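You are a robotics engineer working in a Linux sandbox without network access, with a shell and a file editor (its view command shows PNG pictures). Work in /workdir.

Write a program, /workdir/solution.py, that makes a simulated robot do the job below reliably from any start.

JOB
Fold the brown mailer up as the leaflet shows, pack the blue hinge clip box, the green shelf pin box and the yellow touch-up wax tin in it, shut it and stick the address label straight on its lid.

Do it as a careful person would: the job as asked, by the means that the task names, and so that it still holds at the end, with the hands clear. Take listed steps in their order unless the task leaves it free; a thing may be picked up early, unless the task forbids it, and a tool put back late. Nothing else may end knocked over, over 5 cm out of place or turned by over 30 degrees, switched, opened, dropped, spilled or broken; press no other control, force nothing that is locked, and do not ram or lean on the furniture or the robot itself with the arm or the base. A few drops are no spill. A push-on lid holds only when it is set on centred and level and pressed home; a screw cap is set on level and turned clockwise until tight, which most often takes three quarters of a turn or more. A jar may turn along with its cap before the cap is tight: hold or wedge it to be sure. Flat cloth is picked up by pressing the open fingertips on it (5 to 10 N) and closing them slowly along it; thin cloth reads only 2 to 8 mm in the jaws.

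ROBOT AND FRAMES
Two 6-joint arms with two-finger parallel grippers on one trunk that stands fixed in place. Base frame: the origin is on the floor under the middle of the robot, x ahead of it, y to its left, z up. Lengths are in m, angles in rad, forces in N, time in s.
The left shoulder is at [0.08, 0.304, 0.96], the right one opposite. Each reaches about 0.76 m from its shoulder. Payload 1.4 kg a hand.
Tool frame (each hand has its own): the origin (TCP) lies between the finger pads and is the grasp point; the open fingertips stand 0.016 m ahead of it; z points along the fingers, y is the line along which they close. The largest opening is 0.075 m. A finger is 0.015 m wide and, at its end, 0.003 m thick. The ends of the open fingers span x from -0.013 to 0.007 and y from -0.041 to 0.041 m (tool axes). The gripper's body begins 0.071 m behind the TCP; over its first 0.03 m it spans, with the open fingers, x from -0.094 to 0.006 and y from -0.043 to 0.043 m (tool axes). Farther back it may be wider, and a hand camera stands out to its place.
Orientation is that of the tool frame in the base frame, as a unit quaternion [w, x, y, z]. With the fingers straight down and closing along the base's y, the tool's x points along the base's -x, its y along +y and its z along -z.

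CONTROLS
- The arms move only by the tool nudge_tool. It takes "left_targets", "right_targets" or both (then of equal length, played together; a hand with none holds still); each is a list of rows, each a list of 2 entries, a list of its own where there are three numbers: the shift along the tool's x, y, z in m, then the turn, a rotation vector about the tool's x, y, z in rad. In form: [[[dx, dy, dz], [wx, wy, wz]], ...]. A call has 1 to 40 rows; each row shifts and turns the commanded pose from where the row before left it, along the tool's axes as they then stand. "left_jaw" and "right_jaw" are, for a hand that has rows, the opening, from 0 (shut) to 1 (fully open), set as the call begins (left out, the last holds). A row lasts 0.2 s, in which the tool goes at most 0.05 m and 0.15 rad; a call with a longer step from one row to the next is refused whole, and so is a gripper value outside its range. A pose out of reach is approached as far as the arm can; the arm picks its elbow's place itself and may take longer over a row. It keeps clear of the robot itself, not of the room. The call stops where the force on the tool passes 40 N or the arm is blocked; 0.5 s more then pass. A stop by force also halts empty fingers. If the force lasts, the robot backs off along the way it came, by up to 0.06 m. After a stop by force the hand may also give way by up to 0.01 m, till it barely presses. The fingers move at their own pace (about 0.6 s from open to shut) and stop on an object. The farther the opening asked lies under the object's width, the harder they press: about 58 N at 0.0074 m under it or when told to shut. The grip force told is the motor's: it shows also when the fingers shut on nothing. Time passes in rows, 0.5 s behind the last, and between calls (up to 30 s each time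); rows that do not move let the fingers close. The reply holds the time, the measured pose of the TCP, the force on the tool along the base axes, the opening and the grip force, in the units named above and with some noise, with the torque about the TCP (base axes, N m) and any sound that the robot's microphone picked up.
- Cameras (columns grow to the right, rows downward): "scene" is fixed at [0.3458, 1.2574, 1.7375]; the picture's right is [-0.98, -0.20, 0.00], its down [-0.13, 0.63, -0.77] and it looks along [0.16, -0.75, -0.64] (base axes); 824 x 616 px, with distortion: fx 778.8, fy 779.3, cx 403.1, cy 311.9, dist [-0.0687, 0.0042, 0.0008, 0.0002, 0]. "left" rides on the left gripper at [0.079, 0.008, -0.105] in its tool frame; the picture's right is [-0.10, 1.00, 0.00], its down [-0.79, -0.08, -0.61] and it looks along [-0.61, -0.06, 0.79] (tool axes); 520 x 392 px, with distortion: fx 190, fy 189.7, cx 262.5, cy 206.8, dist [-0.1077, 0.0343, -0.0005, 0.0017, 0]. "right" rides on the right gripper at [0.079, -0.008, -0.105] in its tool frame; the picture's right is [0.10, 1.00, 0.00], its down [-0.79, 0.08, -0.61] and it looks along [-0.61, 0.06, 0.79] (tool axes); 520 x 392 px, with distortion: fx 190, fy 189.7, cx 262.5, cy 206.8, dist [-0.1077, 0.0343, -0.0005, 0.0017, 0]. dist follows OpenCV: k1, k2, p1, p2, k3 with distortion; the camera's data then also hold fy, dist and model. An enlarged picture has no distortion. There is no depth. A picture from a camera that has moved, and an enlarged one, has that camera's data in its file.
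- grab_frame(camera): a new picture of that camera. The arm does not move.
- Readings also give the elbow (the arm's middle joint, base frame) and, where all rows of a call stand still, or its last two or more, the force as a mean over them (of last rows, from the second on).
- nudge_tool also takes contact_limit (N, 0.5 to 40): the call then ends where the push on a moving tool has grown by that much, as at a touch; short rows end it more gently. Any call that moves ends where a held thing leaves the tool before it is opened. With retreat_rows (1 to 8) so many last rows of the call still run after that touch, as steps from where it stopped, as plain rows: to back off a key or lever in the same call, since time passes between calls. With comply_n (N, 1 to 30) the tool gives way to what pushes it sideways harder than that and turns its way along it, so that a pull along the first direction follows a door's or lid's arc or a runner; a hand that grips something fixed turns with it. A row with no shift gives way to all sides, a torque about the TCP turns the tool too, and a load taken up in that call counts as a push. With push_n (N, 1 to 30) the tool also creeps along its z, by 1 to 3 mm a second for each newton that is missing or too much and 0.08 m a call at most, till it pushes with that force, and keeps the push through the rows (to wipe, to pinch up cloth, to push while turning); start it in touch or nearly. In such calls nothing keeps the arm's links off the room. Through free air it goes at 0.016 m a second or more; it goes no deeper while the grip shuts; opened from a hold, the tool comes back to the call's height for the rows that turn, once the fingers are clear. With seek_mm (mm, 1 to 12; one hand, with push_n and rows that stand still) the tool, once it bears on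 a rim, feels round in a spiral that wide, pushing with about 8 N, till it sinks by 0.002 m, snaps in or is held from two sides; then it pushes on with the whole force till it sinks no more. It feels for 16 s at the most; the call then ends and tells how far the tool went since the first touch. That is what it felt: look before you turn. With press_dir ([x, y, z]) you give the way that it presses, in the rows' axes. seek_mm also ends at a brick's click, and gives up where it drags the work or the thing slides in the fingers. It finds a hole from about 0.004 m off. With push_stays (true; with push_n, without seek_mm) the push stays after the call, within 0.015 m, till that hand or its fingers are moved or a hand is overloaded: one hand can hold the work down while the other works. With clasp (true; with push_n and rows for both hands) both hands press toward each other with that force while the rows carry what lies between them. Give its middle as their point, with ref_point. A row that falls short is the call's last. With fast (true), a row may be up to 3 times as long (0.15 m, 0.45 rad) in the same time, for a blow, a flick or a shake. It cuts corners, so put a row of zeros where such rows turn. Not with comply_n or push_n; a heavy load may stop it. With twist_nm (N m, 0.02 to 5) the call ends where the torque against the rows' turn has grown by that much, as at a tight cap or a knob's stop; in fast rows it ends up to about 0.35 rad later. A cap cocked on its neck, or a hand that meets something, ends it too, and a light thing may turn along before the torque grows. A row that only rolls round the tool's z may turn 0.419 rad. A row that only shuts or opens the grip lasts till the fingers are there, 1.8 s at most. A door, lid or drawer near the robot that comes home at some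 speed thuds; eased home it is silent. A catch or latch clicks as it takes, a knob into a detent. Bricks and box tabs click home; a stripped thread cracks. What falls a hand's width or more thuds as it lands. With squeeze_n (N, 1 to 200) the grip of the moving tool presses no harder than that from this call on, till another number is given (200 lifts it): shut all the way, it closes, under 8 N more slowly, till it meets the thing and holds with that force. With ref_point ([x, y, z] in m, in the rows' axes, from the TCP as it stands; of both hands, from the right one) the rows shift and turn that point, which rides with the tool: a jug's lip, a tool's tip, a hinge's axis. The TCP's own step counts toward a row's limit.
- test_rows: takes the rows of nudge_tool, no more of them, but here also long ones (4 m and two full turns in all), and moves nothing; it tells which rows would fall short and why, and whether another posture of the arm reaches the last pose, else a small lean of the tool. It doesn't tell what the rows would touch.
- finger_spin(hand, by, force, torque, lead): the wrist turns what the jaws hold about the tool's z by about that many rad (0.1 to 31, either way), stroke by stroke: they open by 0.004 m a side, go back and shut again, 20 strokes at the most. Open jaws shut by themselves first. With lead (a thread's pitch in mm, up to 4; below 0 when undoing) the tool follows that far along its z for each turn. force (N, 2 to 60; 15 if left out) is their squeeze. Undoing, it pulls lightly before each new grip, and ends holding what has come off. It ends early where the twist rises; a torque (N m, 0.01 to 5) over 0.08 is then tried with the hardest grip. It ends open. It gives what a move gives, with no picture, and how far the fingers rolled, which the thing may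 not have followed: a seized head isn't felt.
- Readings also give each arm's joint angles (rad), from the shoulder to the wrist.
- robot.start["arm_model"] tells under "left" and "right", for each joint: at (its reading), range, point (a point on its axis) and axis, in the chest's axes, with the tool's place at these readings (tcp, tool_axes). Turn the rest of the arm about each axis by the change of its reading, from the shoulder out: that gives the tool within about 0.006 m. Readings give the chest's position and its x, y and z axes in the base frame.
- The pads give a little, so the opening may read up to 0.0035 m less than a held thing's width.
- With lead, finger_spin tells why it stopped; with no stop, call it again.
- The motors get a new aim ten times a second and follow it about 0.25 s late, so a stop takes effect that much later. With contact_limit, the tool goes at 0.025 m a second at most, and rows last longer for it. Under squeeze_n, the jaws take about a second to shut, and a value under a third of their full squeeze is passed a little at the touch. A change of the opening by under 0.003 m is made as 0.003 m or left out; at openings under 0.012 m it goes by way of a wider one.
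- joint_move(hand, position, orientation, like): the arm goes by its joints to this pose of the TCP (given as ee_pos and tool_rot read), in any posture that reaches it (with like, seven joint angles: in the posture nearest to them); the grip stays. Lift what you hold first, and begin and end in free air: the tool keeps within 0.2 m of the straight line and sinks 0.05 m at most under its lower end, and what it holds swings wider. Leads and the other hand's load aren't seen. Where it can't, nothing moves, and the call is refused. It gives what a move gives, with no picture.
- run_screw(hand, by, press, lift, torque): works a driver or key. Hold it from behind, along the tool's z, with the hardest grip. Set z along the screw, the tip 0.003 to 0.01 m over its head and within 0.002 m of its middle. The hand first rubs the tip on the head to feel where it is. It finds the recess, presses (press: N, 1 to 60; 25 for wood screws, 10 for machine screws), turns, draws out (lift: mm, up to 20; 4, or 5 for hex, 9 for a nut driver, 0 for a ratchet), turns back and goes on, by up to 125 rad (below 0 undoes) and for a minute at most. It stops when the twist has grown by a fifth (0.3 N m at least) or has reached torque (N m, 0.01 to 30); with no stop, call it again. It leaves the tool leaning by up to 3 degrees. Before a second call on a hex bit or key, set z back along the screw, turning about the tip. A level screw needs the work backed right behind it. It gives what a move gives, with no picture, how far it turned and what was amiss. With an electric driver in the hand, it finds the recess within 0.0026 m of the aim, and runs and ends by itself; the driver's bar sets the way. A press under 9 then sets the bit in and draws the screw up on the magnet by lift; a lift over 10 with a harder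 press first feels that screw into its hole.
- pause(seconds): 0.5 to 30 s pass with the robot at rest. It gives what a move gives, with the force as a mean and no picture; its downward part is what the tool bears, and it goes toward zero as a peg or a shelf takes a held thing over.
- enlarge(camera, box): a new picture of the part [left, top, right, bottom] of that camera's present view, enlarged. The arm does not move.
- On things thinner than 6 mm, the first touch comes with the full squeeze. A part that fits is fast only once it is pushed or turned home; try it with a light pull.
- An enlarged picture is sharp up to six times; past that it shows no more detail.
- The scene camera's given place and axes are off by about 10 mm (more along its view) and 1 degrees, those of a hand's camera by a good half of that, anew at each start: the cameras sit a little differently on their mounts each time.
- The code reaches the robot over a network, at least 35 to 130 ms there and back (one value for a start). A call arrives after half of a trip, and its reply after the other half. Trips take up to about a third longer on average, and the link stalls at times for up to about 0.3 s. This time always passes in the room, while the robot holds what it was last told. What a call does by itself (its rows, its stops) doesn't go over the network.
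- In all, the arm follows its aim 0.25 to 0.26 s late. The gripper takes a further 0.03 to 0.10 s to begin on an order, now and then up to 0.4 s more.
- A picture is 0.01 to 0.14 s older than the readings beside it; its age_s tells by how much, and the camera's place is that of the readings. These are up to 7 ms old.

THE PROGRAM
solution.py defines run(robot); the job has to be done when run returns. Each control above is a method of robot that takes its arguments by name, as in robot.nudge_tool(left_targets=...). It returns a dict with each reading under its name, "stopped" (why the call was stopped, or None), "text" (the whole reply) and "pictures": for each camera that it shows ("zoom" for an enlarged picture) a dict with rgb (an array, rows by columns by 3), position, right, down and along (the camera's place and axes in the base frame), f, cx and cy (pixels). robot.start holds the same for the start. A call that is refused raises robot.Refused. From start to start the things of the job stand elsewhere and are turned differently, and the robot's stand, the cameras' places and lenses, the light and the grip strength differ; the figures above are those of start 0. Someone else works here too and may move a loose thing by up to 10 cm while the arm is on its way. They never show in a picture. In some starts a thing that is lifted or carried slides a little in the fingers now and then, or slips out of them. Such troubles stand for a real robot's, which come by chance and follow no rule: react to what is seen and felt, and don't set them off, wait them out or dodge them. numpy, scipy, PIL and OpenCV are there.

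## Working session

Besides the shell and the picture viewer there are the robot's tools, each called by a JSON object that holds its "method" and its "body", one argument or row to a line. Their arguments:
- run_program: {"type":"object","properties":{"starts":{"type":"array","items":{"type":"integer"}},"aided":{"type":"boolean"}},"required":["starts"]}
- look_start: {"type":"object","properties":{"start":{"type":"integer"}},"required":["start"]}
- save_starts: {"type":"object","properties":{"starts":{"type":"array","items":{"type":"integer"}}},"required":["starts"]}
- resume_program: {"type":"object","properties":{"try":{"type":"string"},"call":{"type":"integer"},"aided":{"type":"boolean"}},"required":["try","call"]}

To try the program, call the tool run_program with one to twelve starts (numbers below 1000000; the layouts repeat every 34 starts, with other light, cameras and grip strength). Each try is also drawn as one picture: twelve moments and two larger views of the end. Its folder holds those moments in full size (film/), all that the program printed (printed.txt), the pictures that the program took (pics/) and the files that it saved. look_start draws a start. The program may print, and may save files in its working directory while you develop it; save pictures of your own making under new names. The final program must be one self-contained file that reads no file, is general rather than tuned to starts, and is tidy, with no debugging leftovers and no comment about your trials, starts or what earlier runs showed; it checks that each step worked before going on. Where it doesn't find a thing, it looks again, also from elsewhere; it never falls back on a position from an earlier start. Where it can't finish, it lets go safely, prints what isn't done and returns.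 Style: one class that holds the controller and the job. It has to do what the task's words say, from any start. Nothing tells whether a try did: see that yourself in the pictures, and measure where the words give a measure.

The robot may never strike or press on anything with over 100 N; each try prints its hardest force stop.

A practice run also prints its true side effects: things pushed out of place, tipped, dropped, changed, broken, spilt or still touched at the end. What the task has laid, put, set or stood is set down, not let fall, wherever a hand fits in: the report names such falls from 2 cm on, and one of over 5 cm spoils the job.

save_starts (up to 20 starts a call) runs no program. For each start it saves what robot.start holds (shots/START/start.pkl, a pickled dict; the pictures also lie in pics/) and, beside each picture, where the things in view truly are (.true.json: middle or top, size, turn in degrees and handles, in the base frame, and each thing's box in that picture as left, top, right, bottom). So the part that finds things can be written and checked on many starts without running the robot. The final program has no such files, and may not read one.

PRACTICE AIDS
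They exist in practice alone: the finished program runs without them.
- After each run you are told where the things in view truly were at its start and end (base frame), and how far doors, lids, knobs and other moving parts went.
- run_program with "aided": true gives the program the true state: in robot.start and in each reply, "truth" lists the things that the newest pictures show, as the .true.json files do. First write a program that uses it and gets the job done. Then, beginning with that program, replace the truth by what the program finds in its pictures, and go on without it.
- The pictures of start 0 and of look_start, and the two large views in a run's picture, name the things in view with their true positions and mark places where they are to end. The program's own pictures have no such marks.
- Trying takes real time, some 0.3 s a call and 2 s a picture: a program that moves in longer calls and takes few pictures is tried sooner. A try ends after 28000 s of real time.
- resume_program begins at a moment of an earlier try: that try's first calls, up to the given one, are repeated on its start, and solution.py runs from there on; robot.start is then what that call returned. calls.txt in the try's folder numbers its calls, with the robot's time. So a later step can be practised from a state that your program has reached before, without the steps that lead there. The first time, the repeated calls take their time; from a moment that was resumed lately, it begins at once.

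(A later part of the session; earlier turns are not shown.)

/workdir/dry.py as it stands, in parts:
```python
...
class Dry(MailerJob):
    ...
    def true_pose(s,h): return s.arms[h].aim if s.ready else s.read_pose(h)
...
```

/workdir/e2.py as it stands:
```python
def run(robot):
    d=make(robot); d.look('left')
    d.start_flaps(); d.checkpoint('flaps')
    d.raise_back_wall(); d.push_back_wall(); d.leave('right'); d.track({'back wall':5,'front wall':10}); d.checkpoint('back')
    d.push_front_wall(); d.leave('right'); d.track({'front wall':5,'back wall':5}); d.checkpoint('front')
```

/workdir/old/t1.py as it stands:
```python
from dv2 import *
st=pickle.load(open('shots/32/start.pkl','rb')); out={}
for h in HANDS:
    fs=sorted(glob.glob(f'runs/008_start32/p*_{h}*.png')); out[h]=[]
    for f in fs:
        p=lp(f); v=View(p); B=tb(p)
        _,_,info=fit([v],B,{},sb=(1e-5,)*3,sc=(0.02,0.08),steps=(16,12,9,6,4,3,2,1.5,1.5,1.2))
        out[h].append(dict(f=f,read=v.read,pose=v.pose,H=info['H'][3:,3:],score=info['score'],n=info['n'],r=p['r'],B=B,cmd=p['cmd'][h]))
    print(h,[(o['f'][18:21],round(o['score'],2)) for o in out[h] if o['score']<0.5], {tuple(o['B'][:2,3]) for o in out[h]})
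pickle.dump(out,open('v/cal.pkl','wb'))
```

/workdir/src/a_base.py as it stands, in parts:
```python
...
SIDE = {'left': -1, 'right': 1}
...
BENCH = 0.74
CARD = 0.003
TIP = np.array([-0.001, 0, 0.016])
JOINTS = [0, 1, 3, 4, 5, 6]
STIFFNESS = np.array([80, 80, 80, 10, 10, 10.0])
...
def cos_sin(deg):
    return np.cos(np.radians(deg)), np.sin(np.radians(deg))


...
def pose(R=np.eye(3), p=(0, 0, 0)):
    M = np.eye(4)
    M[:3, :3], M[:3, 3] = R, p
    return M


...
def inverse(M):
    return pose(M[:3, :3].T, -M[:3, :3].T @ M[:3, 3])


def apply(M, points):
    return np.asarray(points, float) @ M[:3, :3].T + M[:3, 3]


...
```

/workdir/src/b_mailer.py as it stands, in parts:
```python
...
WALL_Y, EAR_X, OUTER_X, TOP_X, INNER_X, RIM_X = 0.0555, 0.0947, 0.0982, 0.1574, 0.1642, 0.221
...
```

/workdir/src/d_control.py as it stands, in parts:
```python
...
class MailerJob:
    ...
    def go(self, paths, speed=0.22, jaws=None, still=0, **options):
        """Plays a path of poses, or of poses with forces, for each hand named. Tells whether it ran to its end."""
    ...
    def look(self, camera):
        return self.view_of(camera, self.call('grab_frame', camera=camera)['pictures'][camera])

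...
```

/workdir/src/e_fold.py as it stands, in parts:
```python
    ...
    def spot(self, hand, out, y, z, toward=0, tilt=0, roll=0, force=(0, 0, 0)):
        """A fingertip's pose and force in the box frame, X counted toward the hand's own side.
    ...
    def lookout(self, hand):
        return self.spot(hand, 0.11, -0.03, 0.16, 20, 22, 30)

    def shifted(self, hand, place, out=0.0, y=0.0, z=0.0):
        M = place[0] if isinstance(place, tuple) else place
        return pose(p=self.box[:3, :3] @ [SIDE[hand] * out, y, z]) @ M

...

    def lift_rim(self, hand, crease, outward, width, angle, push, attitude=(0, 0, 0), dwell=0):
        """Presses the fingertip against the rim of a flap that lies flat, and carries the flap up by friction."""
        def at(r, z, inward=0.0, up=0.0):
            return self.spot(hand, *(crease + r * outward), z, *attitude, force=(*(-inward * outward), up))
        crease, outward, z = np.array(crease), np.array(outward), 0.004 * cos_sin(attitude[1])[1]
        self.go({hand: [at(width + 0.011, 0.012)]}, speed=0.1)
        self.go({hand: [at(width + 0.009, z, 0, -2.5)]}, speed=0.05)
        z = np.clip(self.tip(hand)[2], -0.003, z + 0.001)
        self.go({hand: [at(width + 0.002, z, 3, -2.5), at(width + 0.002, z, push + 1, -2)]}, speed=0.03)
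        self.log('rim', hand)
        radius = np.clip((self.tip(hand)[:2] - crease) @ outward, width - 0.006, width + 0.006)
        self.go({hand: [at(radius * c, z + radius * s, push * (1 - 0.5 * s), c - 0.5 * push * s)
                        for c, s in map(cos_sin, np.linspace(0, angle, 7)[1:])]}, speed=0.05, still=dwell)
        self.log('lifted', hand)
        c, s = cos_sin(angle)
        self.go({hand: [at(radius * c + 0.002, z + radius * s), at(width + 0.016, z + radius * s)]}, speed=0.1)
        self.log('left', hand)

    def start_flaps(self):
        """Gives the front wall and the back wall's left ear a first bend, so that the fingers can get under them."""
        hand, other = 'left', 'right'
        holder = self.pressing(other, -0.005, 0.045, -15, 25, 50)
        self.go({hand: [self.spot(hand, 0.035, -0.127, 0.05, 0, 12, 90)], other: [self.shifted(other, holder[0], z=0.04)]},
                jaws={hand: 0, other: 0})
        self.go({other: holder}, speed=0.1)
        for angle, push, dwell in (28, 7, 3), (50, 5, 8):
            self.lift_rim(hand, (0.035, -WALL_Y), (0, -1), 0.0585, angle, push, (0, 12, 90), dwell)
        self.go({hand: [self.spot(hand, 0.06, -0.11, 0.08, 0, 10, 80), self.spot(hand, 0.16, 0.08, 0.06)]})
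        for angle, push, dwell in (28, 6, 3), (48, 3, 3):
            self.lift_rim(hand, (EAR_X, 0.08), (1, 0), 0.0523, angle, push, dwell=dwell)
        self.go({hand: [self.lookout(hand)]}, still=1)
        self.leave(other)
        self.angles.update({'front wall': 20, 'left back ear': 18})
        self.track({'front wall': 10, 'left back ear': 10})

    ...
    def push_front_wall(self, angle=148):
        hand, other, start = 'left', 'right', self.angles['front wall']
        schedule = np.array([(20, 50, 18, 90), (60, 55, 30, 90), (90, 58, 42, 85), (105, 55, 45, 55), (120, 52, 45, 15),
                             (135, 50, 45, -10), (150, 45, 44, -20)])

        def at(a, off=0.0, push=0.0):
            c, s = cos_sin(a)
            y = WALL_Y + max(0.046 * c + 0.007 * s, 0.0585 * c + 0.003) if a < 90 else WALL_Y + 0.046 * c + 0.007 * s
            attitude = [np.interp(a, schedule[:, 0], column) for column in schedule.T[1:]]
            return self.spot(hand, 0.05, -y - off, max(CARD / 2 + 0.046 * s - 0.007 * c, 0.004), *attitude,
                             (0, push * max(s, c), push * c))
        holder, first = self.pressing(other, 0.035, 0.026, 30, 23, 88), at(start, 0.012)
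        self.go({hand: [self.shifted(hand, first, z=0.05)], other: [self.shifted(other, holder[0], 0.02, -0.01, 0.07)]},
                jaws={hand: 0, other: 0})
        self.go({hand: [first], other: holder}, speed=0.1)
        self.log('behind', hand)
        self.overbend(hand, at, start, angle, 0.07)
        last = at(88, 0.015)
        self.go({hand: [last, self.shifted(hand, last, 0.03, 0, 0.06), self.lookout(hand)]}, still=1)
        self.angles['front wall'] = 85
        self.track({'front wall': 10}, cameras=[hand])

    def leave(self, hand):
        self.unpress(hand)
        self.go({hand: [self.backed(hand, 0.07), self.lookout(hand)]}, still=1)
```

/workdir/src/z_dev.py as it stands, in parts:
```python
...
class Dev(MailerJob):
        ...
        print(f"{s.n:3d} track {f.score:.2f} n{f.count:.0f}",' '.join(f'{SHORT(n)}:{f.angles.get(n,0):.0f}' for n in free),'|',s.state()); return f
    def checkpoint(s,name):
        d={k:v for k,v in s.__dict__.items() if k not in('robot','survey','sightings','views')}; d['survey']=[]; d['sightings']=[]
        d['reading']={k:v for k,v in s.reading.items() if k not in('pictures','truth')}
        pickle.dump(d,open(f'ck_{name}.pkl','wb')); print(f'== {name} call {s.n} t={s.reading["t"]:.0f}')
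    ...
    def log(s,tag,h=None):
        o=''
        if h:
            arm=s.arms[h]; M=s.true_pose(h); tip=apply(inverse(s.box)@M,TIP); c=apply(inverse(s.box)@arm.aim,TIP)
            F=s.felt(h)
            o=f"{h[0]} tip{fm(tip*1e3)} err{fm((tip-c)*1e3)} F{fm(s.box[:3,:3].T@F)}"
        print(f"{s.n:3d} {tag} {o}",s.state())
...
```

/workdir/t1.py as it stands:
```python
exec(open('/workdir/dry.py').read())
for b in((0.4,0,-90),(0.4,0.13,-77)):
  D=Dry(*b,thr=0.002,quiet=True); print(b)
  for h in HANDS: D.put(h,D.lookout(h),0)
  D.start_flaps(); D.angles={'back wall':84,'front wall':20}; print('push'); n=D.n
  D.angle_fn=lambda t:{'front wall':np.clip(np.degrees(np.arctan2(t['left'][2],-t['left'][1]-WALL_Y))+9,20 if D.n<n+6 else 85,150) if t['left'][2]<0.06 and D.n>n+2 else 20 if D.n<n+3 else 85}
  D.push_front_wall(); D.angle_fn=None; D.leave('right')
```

{"method": "resume_program", "body": {
  "try": "030_start32",
  "call": 33,
  "aided": true
}}

```text
start 32: the program ran to its end; ended at 194 s after 77 calls; force stops 0; side effects: none; picture: runs/044_start32/film.png
truly, at the start (base frame, m): brown mailer middle [0.418, -0.009, 0.741], turned -96.0 degrees; blue hinge clip box middle [0.505, 0.387, 0.749], turned 174.0 degrees; brown mailer inside top [0.422, -0.01, 0.743], turned -96.0 degrees; green shelf pin box middle [0.487, 0.286, 0.748], turned 15.0 degrees; yellow touch-up wax tin middle [0.572, 0.26, 0.748], turned -102.0 degrees; address label middle [0.525, -0.321, 0.815], turned -111.0 degrees; brown mailer left front ear middle [0.347, 0.118, 0.741], turned to -0.0 degrees (shut 90.0, open 0.0); brown mailer left inner wall middle [0.438, 0.183, 0.741], turned to 0.0 degrees (shut 90.0, open 0.0); brown mailer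 left wall top middle [0.434, 0.151, 0.741], turned to 0.0 degrees (shut 90.0, open 0.0); brown mailer right inner wall middle [0.399, -0.202, 0.741], turned to 0.0 degrees (shut 90.0, open 0.0); brown mailer left outer wall middle [0.431, 0.118, 0.741], turned to -0.0 degrees (shut 90.0, open 0.0); label feeder middle [0.565, -0.336, 0.777], turned -111.0 degrees; brown mailer right wall top middle [0.403, -0.17, 0.741], turned to 0.0 degrees (shut 90.0, open 0.0); brown mailer right front ear middle [0.323, -0.12, 0.741], turned to -0.0 degrees (shut 90.0, open 0.0); brown mailer front wall middle [0.334, -0.001, 0.741], turned to 0.0 degrees (shut 90.0, open 0.0); brown mailer left back ear middle [0.513, 0.101, 0.741], turned to 0.0 degrees (shut 90.0, open 0.0)
truly, at the end (base frame, m): brown mailer middle [0.407, 0.001, 0.741], turned -92.0 degrees; blue hinge clip box middle [0.505, 0.387, 0.749], turned 174.0 degrees; brown mailer inside top [0.411, 0.001, 0.743], turned -92.0 degrees; green shelf pin box middle [0.498, 0.285, 0.748], turned -2.0 degrees; yellow touch-up wax tin middle [0.582, 0.256, 0.748], turned -95.0 degrees; address label middle [0.525, -0.321, 0.815], turned -111.0 degrees; brown mailer right lid wing middle [0.474, -0.11, 0.854], turned to 0.0 degrees (shut 90.0, open 0.0); brown mailer left lid wing middle [0.482, 0.107, 0.854], turned to 1.3 degrees (shut 90.0, open 0.0); brown mailer tuck flap middle [0.489, -0.002, 0.932], turned to 0.0 degrees (shut 90.0, open 0.0); brown mailer lid middle [0.478, -0.002, 0.853], turned to -0.7 degrees (shut 90.0, open 0.0); brown mailer left back ear middle [0.472, 0.118, 0.769], turned to -2.7 degrees (shut 90.0, open 0.0); brown mailer right back ear middle [0.462, -0.121, 0.769], turned to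 -0.8 degrees (shut 90.0, open 0.0); brown mailer left outer wall middle [0.412, 0.129, 0.742], turned to 0.0 degrees (shut 90.0, open 0.0); brown mailer right outer wall middle [0.402, -0.127, 0.742], turned to 0.1 degrees (shut 90.0, open 0.0); brown mailer left front ear middle [0.329, 0.124, 0.742], turned to 0.0 degrees (shut 90.0, open 0.0); brown mailer right front ear middle [0.319, -0.115, 0.742], turned to 0.1 degrees (shut 90.0, open 0.0)
truly, parts that move: brown mailer left front ear turns from 90 (shut) to 0 (open) degrees: -0 at the start, -0 to -0 on the way, 0 at the end; brown mailer left inner wall turns from 90 (shut) to 0 (open) degrees: 0 at the start, 0 to 0 on the way, -0 at the end; brown mailer left wall top turns from 90 (shut) to 0 (open) degrees: 0 at the start, 0 to 0.5 on the way, 0.4 at the end; brown mailer right inner wall turns from 90 (shut) to 0 (open) degrees: 0 at the start, 0 to 0 on the way, -0 at the end; brown mailer left outer wall turns from 90 (shut) to 0 (open) degrees: -0 at the start, -0 to 0.4 on the way, 0 at the end; brown mailer right wall top turns from 90 (shut) to 0 (open) degrees: 0 at the start, 0 to 0.4 on the way, 0.4 at the end; brown mailer right front ear turns from 90 (shut) to 0 (open) degrees: -0 at the start, -0 to 0.1 on the way, 0.1 at the end; brown mailer front wall turns from 90 (shut) to 0 (open) degrees: 0 at the start, 0 to 2.4 on the way, 1.2 at the end
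 39 rim l tip[-40 -117 -7] err[-5 -1 -4] F[0 7 1]  dbox[-3 3 -0]
 40 lifted l tip[-24 -74 34] err[11 36 8] F[-1 0 2]  dbox[-3 3 -0]
 41 left l tip[-37 -128 25] err[-2 2 -1] F[0 -0 1]  dbox[-3 3 -0]
 44 rim l tip[-37 -116 -5] err[-2 -0 -2] F[-0 5 1]  dbox[-3 3 -0]
 45 lifted l tip[-31 -75 47] err[4 20 3] F[-0 0 1]  dbox[-3 3 -0]
 46 left l tip[-36 -129 44] err[-1 1 0] F[0 -0 -0]  dbox[-3 3 -0]
 50 rim l tip[-144 79 -0] err[5 -1 0] F[6 0 -2]  dbox[-2 3 -0]
 51 lifted l tip[-141 79 18] err[-2 -1 -5] F[5 -0 3] lbe=21 dbox[-2 3 -0]
 52 left l tip[-163 79 20] err[-0 -1 -3] F[0 -0 1] lbe=5 dbox[-2 3 -0]
 55 rim l tip[-148 78 -1] err[1 -2 0] F[4 0 -2] lbe=5 dbox[-2 3 -0]
 56 lifted l tip[-127 78 36] err[3 -2 -3] F[1 0 1] lbe=49 dbox[-2 3 -0]
 57 left l tip[-165 80 36] err[-2 0 -3] F[0 -0 1] lbe=21 dbox[-2 3 -0]
 63 track 0.63 n664 fw:2 lbe:16 | lbe=21 dbox[-4 -0 0]
== flaps call 63 t=91
 66 holder r tip[-11 -32 8] err[-1 -2 2] F[-0 2 -18] lbe=24 dbox[-4 -0 0]
 72 dwelt l tip[-123 57 25] err[-2 -0 -2] F[1 0 -1] bw=97 lbe=-11 llw=-2 dbox[-4 -0 0]
   IK 75 left [0.015 0.074] [0.04 1.38 0.61 1.54 0.56 -1.45]
 76 track 0.59 n303 bw:50 lbe:2 | bw=51 lbe=3 dbox[-4 -0 1]
 79 push 83 l tip[-84 70 39] err[-4 2 -7] F[1 -3 1] bw=83 lbe=3 dbox[-4 -0 1]
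 80 push 115 l tip[-76 36 40] err[-1 -6 -6] F[0 -4 -1] bw=127 dbox[-4 -0 1]
 81 push 148 l tip[-71 30 34] err[-1 10 2] F[0 -4 -5] bw=138 lbe=-6 dbox[-4 -0 1]
 84 settled l tip[-69 26 34] err[1 6 2] F[0 -7 -5] bw=142 lbe=-16 lid=-2 dbox[-4 -0 1]
 85 dwelt l tip[-69 26 34] err[1 5 2] F[-0 -7 -5] bw=142 lbe=-17 lid=-3 dbox[-4 -0 1]
 88 track 0.65 n300 bw:83 | bw=83 lbe=-3 dbox[-4 -0 1]
 93 track 0.66 n682 bw:83 fw:2 | lbe=-3 dbox[-4 -0 1]
== back call 93 t=156
 95 behind l tip[-50 -130 3] err[0 -1 -1] F[-0 -0 -0] bw=83 dbox[-4 -0 1]
 96 push 50 l tip[-40 -72 49] err[10 24 16] F[-0 -1 1] bw=82 dbox[-4 -0 1]
 97 push 99 l tip[-49 -32 63] err[1 23 15] F[-0 -0 0] bw=82 dbox[-4 -0 1]
 98 push 148 l tip[-64 -18 18] err[-14 2 -14] F[-1 -1 1] bw=82 lbe=-3 dbox[-4 -0 1]
101 settled l tip[-49 -21 32] err[1 -0 0] F[-1 -0 1] bw=82 lbe=-3 dbox[-4 -0 1]
102 dwelt l tip[-49 -20 33] err[1 -0 1] F[-1 -0 1] bw=82 lbe=-3 dbox[-4 -0 1]
105 track 0.61 n210 fw:85 | bw=82 dbox[-3 -1 0]
110 track 0.62 n605 fw:78 bw:82 | lbe=-3 dbox[-3 -0 1]
== front call 110 t=194
```

```bash
cd /workdir
python3 - <<'E'
s=open('src/e_fold.py').read()
a=s.index("    def lift_rim(self"); b=s.index("    def start_flaps(")
s=s[:a]+'''    def lift_rim(self, hand, crease, outward, width, angle, push, attitude, dwell=0):
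        """Presses the outer finger's pad against the rim of a flap that lies flat, and carries it up by friction."""
        crease, outward, half = np.array(crease), np.array(outward), self.arms[hand].jaw * OPENING / 2

        def at(r, z, inward=0.0, up=0.0):
            M, force = self.spot(hand, *(crease + r * outward), z, *attitude, force=(*(-inward * outward), up))
            return M @ pose(p=[0, half * np.sign(M[2, 1]), 0]), force

        def pad():
            M = inverse(self.box) @ self.true_pose(hand)
            p = apply(M, TIP - [0, half * np.sign(M[2, 1]), 0])
            return (p[:2] * [SIDE[hand], 1] - crease) @ outward, p[2]
        self.go({hand: [at(width + 0.009, 0.012)]}, speed=0.1)
        self.go({hand: [at(width + 0.007, 0, 0, -2.5)]}, speed=0.05)
        z = np.clip(pad()[1], -0.003, 0.001)
        self.go({hand: [at(width, z, 3, -2.5), at(width, z, push + 1, -2)]}, speed=0.03)
        self.log(f'rim {np.multiply(pad(), 1e3).round(1)}', hand)
        radius = np.clip(pad()[0], width - 0.006, width + 0.006)
        self.go({hand: [at(radius * c, z + radius * s, push * (1 - 0.6 * s), c - 0.5 * push * s)
                        for c, s in map(cos_sin, np.linspace(0, angle, 7)[1:])]}, speed=0.05, still=dwell)
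        self.log(f'lifted {np.multiply(pad(), 1e3).round(1)}', hand)
        c, s = cos_sin(angle)
        self.go({hand: [at(radius * c + 0.002, z + radius * s), at(width + 0.006, z + radius * s + 0.005)]}, speed=0.1)
        self.log('left', hand)

'''+s[b:]
a=s.index("        self.go({hand: [self.spot(hand, 0.035, -0.127"); b=s.index("        self.go({hand: [self.lookout(hand)]}, still=1)\n        self.leave(other)")
s=s[:a]+'''        self.go({hand: [self.spot(hand, 0.035, -0.1, 0.05, 75, 13, 90)], other: [self.shifted(other, holder[0], z=0.04)]},
                jaws={hand: 0.5, other: 0})
        self.go({other: holder}, speed=0.1)
        self.lift_rim(hand, (0.035, -WALL_Y), (0, -1), 0.0585, 48, 7, (75, 13, 90), 8)
        self.go({hand: [self.spot(hand, 0.06, -0.1, 0.08, 0, 10, 80), self.spot(hand, 0.14, 0.08, 0.06, 0, 13, 0)]})
        self.lift_rim(hand, (EAR_X, 0.08), (1, 0), 0.0523, 48, 5, (0, 13, 0), 3)
'''+s[b:]
s=s.replace("schedule = np.array([(20, 50, 18, 90), (60, 55, 30, 90)","schedule = np.array([(20, 65, 25, 90), (60, 60, 32, 90)")
open('src/e_fold.py','w').write(s)
s=open('src/a_base.py').read(); s=s.replace("CARD = 0.003\n","CARD = 0.003\nOPENING = 0.075\n"); open('src/a_base.py','w').write(s)
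s=open('src/z_dev.py').read(); s=s.replace("    def checkpoint(s,name):","    def peek(s,h='left'): s.look(h); s.log('peek')\n    def checkpoint(s,name):"); open('src/z_dev.py','w').write(s)
E
python3 t1.py; ./mk e2.py 30 slid
```

```text
(0.4, 0, -90)
 8 rows14 l[-140 80 60] HANDS:0
push
19 rows9 l[-50 -125 11] r[35 26 5] lBODYpalm:-0
20 rows5 l[-50 -85 39] ltip-fw:0 lfin-fw:1
22 rows13 l[-50 -20 32] ltip-fw:2
23 rows13 l[-50 -52 48] ltip-fw:2
(0.4, 0.13, -77)
 8 rows14 l[-140 80 60] HANDS:-2
push
20 rows5 l[-50 -85 39] ltip-fw:0 lfin-fw:1
22 rows13 l[-50 -20 32] ltip-fw:2
23 rows13 l[-50 -52 48] ltip-fw:2
resume 030_start32 call 33
```

```bash
cd /workdir && ls && wc -l src/* && cat src/e_fold.py && cat e2.py && cat mk
```

```text
__pycache__
clr.py
dry.py
dv.py
dv2.py
dv3.py
e1.py
e2.py
e3.py
geo.py
keep2.pkl
last
lay.py
lay2.py
lib.py
mk
mont.py
old
opt.py
pics
runs
shots
solution.py
src
start0
t1.py
t2.py
t3.py
t4.py
t5.py
t6.py
t7.py
t8.py
v
vis.py
  141 src/a_base.py
  116 src/b_mailer.py
  174 src/c_vision.py
  266 src/d_control.py
  189 src/e_fold.py
   63 src/z_dev.py
  949 total
    # ------------------------------------------------------------ sliding the mailer

    def upright(self, hand, p, force=(0, 0, 0)):
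        return self.within_reach(hand, tip_at(p, axes(-UP, [-1, 0, 0]))), np.array(force, float)

    def drag(self, points, goal, press=9):
        """Presses a fingertip of each hand on the given point of the card and moves both till the box is at the goal."""
        def at(hand, box, z, force=(0, 0, 0)):
            return self.upright(hand, apply(box, [*points[hand], z]), force)
        self.go({h: [at(h, self.box, 0.1), at(h, self.box, 0.015)] for h in HANDS}, jaws={h: 0 for h in HANDS})
        turn, shift = wrap(heading_of(goal) - heading_of(self.box)), goal[:3, 3] - self.box[:3, 3]
        stages = [pose(turn_z(turn * u) @ self.box[:3, :3], self.box[:3, 3] + shift * u) for u in np.linspace(0, 1, 6)]
        paths = {}
        for h in HANDS:
            pulls = [0.52 * press * unit(apply(b, [*points[h], 0]) - apply(a, [*points[h], 0]) + 1e-9)
                     for a, b in zip(stages, stages[1:])]
            paths[h] = [at(h, self.box, CARD, -UP * press), at(h, self.box, CARD, pulls[0] - UP * press)]
            paths[h] += [at(h, box, CARD, pull - UP * press) for box, pull in zip(stages[1:], pulls)]
        self.go(paths, speed=0.07, still=1)
        self.settle(HANDS, 7, 2, 0.006, (1, 1, 0))
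        self.box = goal
        for h in HANDS: self.log('dragged', h)
        self.go({h: [at(h, goal, CARD), at(h, goal, 0.02), at(h, goal, 0.13)] for h in HANDS}, still=1)

    # ------------------------------------------------------------ folding

    def spot(self, hand, out, y, z, toward=0, tilt=0, roll=0, force=(0, 0, 0)):
        """A fingertip's pose and force in the box frame, X counted toward the hand's own side.

        The fingers lean by tilt, inward at toward 0 and to the back at 90. Roll swings the camera outward.
        """
        flip = np.array([SIDE[hand], 1, 1])
        camera = turn_z(roll) @ [0, -1, 0] if np.isscalar(roll) else np.array(roll)
        R = axes(lean(180 - toward, tilt) * flip, camera * flip)
        return self.within_reach(hand, self.box @ tip_at(flip * [out, y, z], R)), self.box[:3, :3] @ (flip * force)

    def tip(self, hand):
        return apply(inverse(self.box) @ self.true_pose(hand), TIP) * [SIDE[hand], 1, 1]

    def lookout(self, hand):
        return self.spot(hand, 0.11, -0.03, 0.16, 20, 22, 30)

    def shifted(self, hand, place, out=0.0, y=0.0, z=0.0):
        M = place[0] if isinstance(place, tuple) else place
        return pose(p=self.box[:3, :3] @ [SIDE[hand] * out, y, z]) @ M

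    def backed(self, hand, by):
        return self.arms[hand].aim @ pose(p=[0, 0, -by])

    def pressing(self, hand, out, y, toward, tilt, roll, force=(0, 0, -16)):
        """The way down to the card and the press that holds it on the bench."""
        z = CARD + 0.004 * cos_sin(tilt)[1]
        return [self.spot(hand, out, y, z + 0.012, toward, tilt, roll), self.spot(hand, out, y, z, toward, tilt, roll),
                self.spot(hand, out, y, z, toward, tilt, roll, force)]

    def unpress(self, hand):
        """Takes a pressing hand off the card; the jaws part a little, since the card may cling to their tips."""
        self.go({hand: [self.arms[hand].aim, self.backed(hand, 0.008)]}, speed=0.05)
        self.go({hand: [self.backed(hand, 0.003)]}, jaws={hand: 0.15}, still=1)

    def lift_rim(self, hand, crease, outward, width, angle, push, attitude, dwell=0):
        """Presses the outer finger's pad against the rim of a flap that lies flat, and carries it up by friction."""
        crease, outward, half = np.array(crease), np.array(outward), self.arms[hand].jaw * OPENING / 2

        def at(r, z, inward=0.0, up=0.0):
            M, force = self.spot(hand, *(crease + r * outward), z, *attitude, force=(*(-inward * outward), up))
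            return M @ pose(p=[0, half * np.sign(M[2, 1]), 0]), force

        def pad():
            M = inverse(self.box) @ self.true_pose(hand)
            p = apply(M, TIP - [0, half * np.sign(M[2, 1]), 0])
            return (p[:2] * [SIDE[hand], 1] - crease) @ outward, p[2]
        self.go({hand: [at(width + 0.009, 0.012)]}, speed=0.1)
        self.go({hand: [at(width + 0.007, 0, 0, -2.5)]}, speed=0.05)
        z = np.clip(pad()[1], -0.003, 0.001)
        self.go({hand: [at(width, z, 3, -2.5), at(width, z, push + 1, -2)]}, speed=0.03)
        self.log(f'rim {np.multiply(pad(), 1e3).round(1)}', hand)
        radius = np.clip(pad()[0], width - 0.006, width + 0.006)
        self.go({hand: [at(radius * c, z + radius * s, push * (1 - 0.6 * s), c - 0.5 * push * s)
                        for c, s in map(cos_sin, np.linspace(0, angle, 7)[1:])]}, speed=0.05, still=dwell)
        self.log(f'lifted {np.multiply(pad(), 1e3).round(1)}', hand)
        c, s = cos_sin(angle)
        self.go({hand: [at(radius * c + 0.002, z + radius * s), at(width + 0.006, z + radius * s + 0.005)]}, speed=0.1)
        self.log('left', hand)

    def start_flaps(self):
        """Gives the front wall and the back wall's left ear a first bend, so that the fingers can get under them."""
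        hand, other = 'left', 'right'
        holder = self.pressing(other, -0.005, 0.045, -15, 25, 50)
        self.go({hand: [self.spot(hand, 0.035, -0.1, 0.05, 75, 13, 90)], other: [self.shifted(other, holder[0], z=0.04)]},
                jaws={hand: 0.5, other: 0})
        self.go({other: holder}, speed=0.1)
        self.lift_rim(hand, (0.035, -WALL_Y), (0, -1), 0.0585, 48, 7, (75, 13, 90), 8)
        self.go({hand: [self.spot(hand, 0.06, -0.1, 0.08, 0, 10, 80), self.spot(hand, 0.14, 0.08, 0.06, 0, 13, 0)]})
        self.lift_rim(hand, (EAR_X, 0.08), (1, 0), 0.0523, 48, 5, (0, 13, 0), 3)
        self.go({hand: [self.lookout(hand)]}, still=1)
        self.leave(other)
        self.angles.update({'front wall': 20, 'left back ear': 18})
        self.track({'front wall': 10, 'left back ear': 10})

    def ear_grip(self, hand, wall, angle, ear, slant):
        """The pose in which the jaws pinch the wall's ear at these fold angles, slanting toward the wall's crease."""
        flip, way = np.array([SIDE[hand], 1, 1]), -1 if wall == 'front wall' else 1
        (c, s), (ce, se), (cs, ss) = cos_sin(angle), cos_sin(ear), cos_sin(slant)
        radial = np.array([0, way * c, s])
        outward = np.array([ce, -way * s * se, c * se])
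        R = axes(-(cs * outward + ss * radial) * flip, way * (ss * outward - cs * radial) * flip)
        p = np.array([EAR_X, way * WALL_Y, CARD / 2]) + 0.031 * radial + 0.035 * outward
        return self.box @ tip_at(p * flip, R, np.array([-0.002, 0, 0.006]))

    def follow(self, hand, poses, **options):
        """Goes through the poses, taking the path up again where loose card has slipped in the jaws."""
        if not self.go({hand: poses}, **options):
            self.go({hand: poses[-1:]}, **options)

    def raise_back_wall(self):
        """Lifts the wall's left ear, takes it between the jaws and turns the wall up by it."""
        hand, other, wall, ear = 'left', 'right', 'back wall', 'left back ear'
        stages = (0, 42, 0), (45, 36, 10), (72, 18, 28), (92, 0, 32), (98, -12, 32)
        grip, holder = self.ear_grip(hand, wall, *stages[0]), self.pressing(other, -0.01, -0.03, 80, 46, 80)
        self.go({hand: [self.shifted(hand, grip, 0.06, 0, 0.04)], other: [self.shifted(other, holder[0], z=0.04)]},
                jaws={hand: 0.3, other: 0})
        self.go({hand: [self.shifted(hand, grip, 0.048)], other: holder}, speed=0.1)
        self.go({hand: [grip]}, speed=0.06)
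        self.log('holder', other)
        self.go({}, jaws={hand: 0}, still=6, squeeze_n=20)
        for a, b in zip(stages, stages[1:]):
            self.follow(hand, [self.ear_grip(hand, wall, *u) for u in np.linspace(a, b, 5)[1:]])
        self.wait(9)
        self.log('dwelt', hand)
        self.follow(hand, [self.ear_grip(hand, wall, *u) for u in np.linspace(stages[-1], (58, 3, 32), 4)[1:]])
        self.go({}, jaws={hand: 0.35}, still=2, squeeze_n=200)
        self.go({hand: [self.backed(hand, 0.04), self.spot(hand, 0.17, 0, 0.14, 10, 25, 10), self.lookout(hand)]}, still=1)
        self.anchor(hand)
        self.angles.update({wall: 52, ear: 3})
        self.track({wall: 6, ear: 8}, cameras=[hand])

    def overbend(self, hand, at, start, angle, stiffness, dwell=8):
        """Pushes a flap from its start far beyond where it is to rest, and keeps it there till the crease has set."""
        for a0, a1 in zip(*(lambda a: (a, a[1:]))(np.linspace(start, angle, 4))):
            self.go({hand: [at(a, push=stiffness * min(a - start, 70)) for a in np.linspace(a0, a1, 5)[1:]]}, speed=0.06)
            self.log(f'push {a1:.0f}', hand)
        self.settle([hand], 110 * stiffness)
        self.log('settled', hand)
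        self.wait(dwell)
        self.log('dwelt', hand)
        self.go({hand: [at(a, push=stiffness * p) for a, p in ((angle - 20, 35), (angle - 45, 7))]}, speed=0.08)

    def push_back_wall(self, angle=148):
        hand, start = 'left', self.angles['back wall']

        def at(a, off=0.0, out=None, push=0.0):
            (c, s), u = cos_sin(a), np.clip((a - 70) / 70, 0, 1)
            y, z = WALL_Y + 0.046 * c + (off + 0.007) * s, CARD / 2 + 0.046 * s - (off + 0.007) * c
            return self.spot(hand, out or 0.082 - 0.012 * u, y, z, -8, 63 - 23 * u, 0, (0, -push * s, push * c))
        first = at(start, 0.012, 0.17)
        self.go({hand: [self.shifted(hand, first, z=z) for z in (0.06, 0)]}, jaws={hand: 0})
        self.go({hand: [at(start, 0.012)]}, speed=0.07)
        self.overbend(hand, at, start, angle, 0.075)
        last = at(88, 0.015, 0.17)
        self.go({hand: [at(88, 0.015), last, self.shifted(hand, last, z=0.07), self.lookout(hand)]}, still=1)
        self.angles['back wall'] = 85
        self.track({'back wall': 10}, cameras=[hand])

    def push_front_wall(self, angle=148):
        hand, other, start = 'left', 'right', self.angles['front wall']
        schedule = np.array([(20, 65, 25, 90), (60, 60, 32, 90), (90, 58, 42, 85), (105, 55, 45, 55), (120, 52, 45, 15),
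                             (135, 50, 45, -10), (150, 45, 44, -20)])

        def at(a, off=0.0, push=0.0):
            c, s = cos_sin(a)
            y = WALL_Y + max(0.046 * c + 0.007 * s, 0.0585 * c + 0.003) if a < 90 else WALL_Y + 0.046 * c + 0.007 * s
            attitude = [np.interp(a, schedule[:, 0], column) for column in schedule.T[1:]]
            return self.spot(hand, 0.05, -y - off, max(CARD / 2 + 0.046 * s - 0.007 * c, 0.004), *attitude,
                             (0, push * max(s, c), push * c))
        holder, first = self.pressing(other, 0.035, 0.026, 30, 23, 88), at(start, 0.012)
        self.go({hand: [self.shifted(hand, first, z=0.05)], other: [self.shifted(other, holder[0], 0.02, -0.01, 0.07)]},
                jaws={hand: 0, other: 0})
        self.go({hand: [first], other: holder}, speed=0.1)
        self.log('behind', hand)
        self.overbend(hand, at, start, angle, 0.07)
        last = at(88, 0.015)
        self.go({hand: [last, self.shifted(hand, last, 0.03, 0, 0.06), self.lookout(hand)]}, still=1)
        self.angles['front wall'] = 85
        self.track({'front wall': 10}, cameras=[hand])

    def leave(self, hand):
        self.unpress(hand)
        self.go({hand: [self.backed(hand, 0.07), self.lookout(hand)]}, still=1)
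def run(robot):
    d=make(robot); d.look('left')
    d.start_flaps(); d.checkpoint('flaps')
    d.raise_back_wall(); d.push_back_wall(); d.leave('right'); d.track({'back wall':5,'front wall':10}); d.checkpoint('back')
    d.push_front_wall(); d.leave('right'); d.track({'front wall':5,'back wall':5}); d.checkpoint('front')
#!/usr/bin/env python3
# ./mk exp.py [RUNNUMBER CHECKPOINT]
import sys,glob,pickle,base64,zlib,py_compile
src=''.join(open(f).read() for f in sorted(glob.glob('/workdir/src/[a-x]_*.py')))+open('/workdir/src/z_dev.py').read()
ck=None
if len(sys.argv)>2:
    d=glob.glob(f'/workdir/runs/{int(sys.argv[2]):03d}_*')[0]; f=glob.glob(f'{d}/**/ck_{sys.argv[3]}.pkl',recursive=True)[0]; b=open(f,'rb').read()
    ck=base64.b64encode(zlib.compress(b)).decode(); print('resume',d.split('/')[-1],'call',pickle.loads(b)['n'])
open('/workdir/solution.py','w').write(src+f'CK={ck!r}\n'+open(sys.argv[1]).read()); py_compile.compile('/workdir/solution.py',doraise=True)
```

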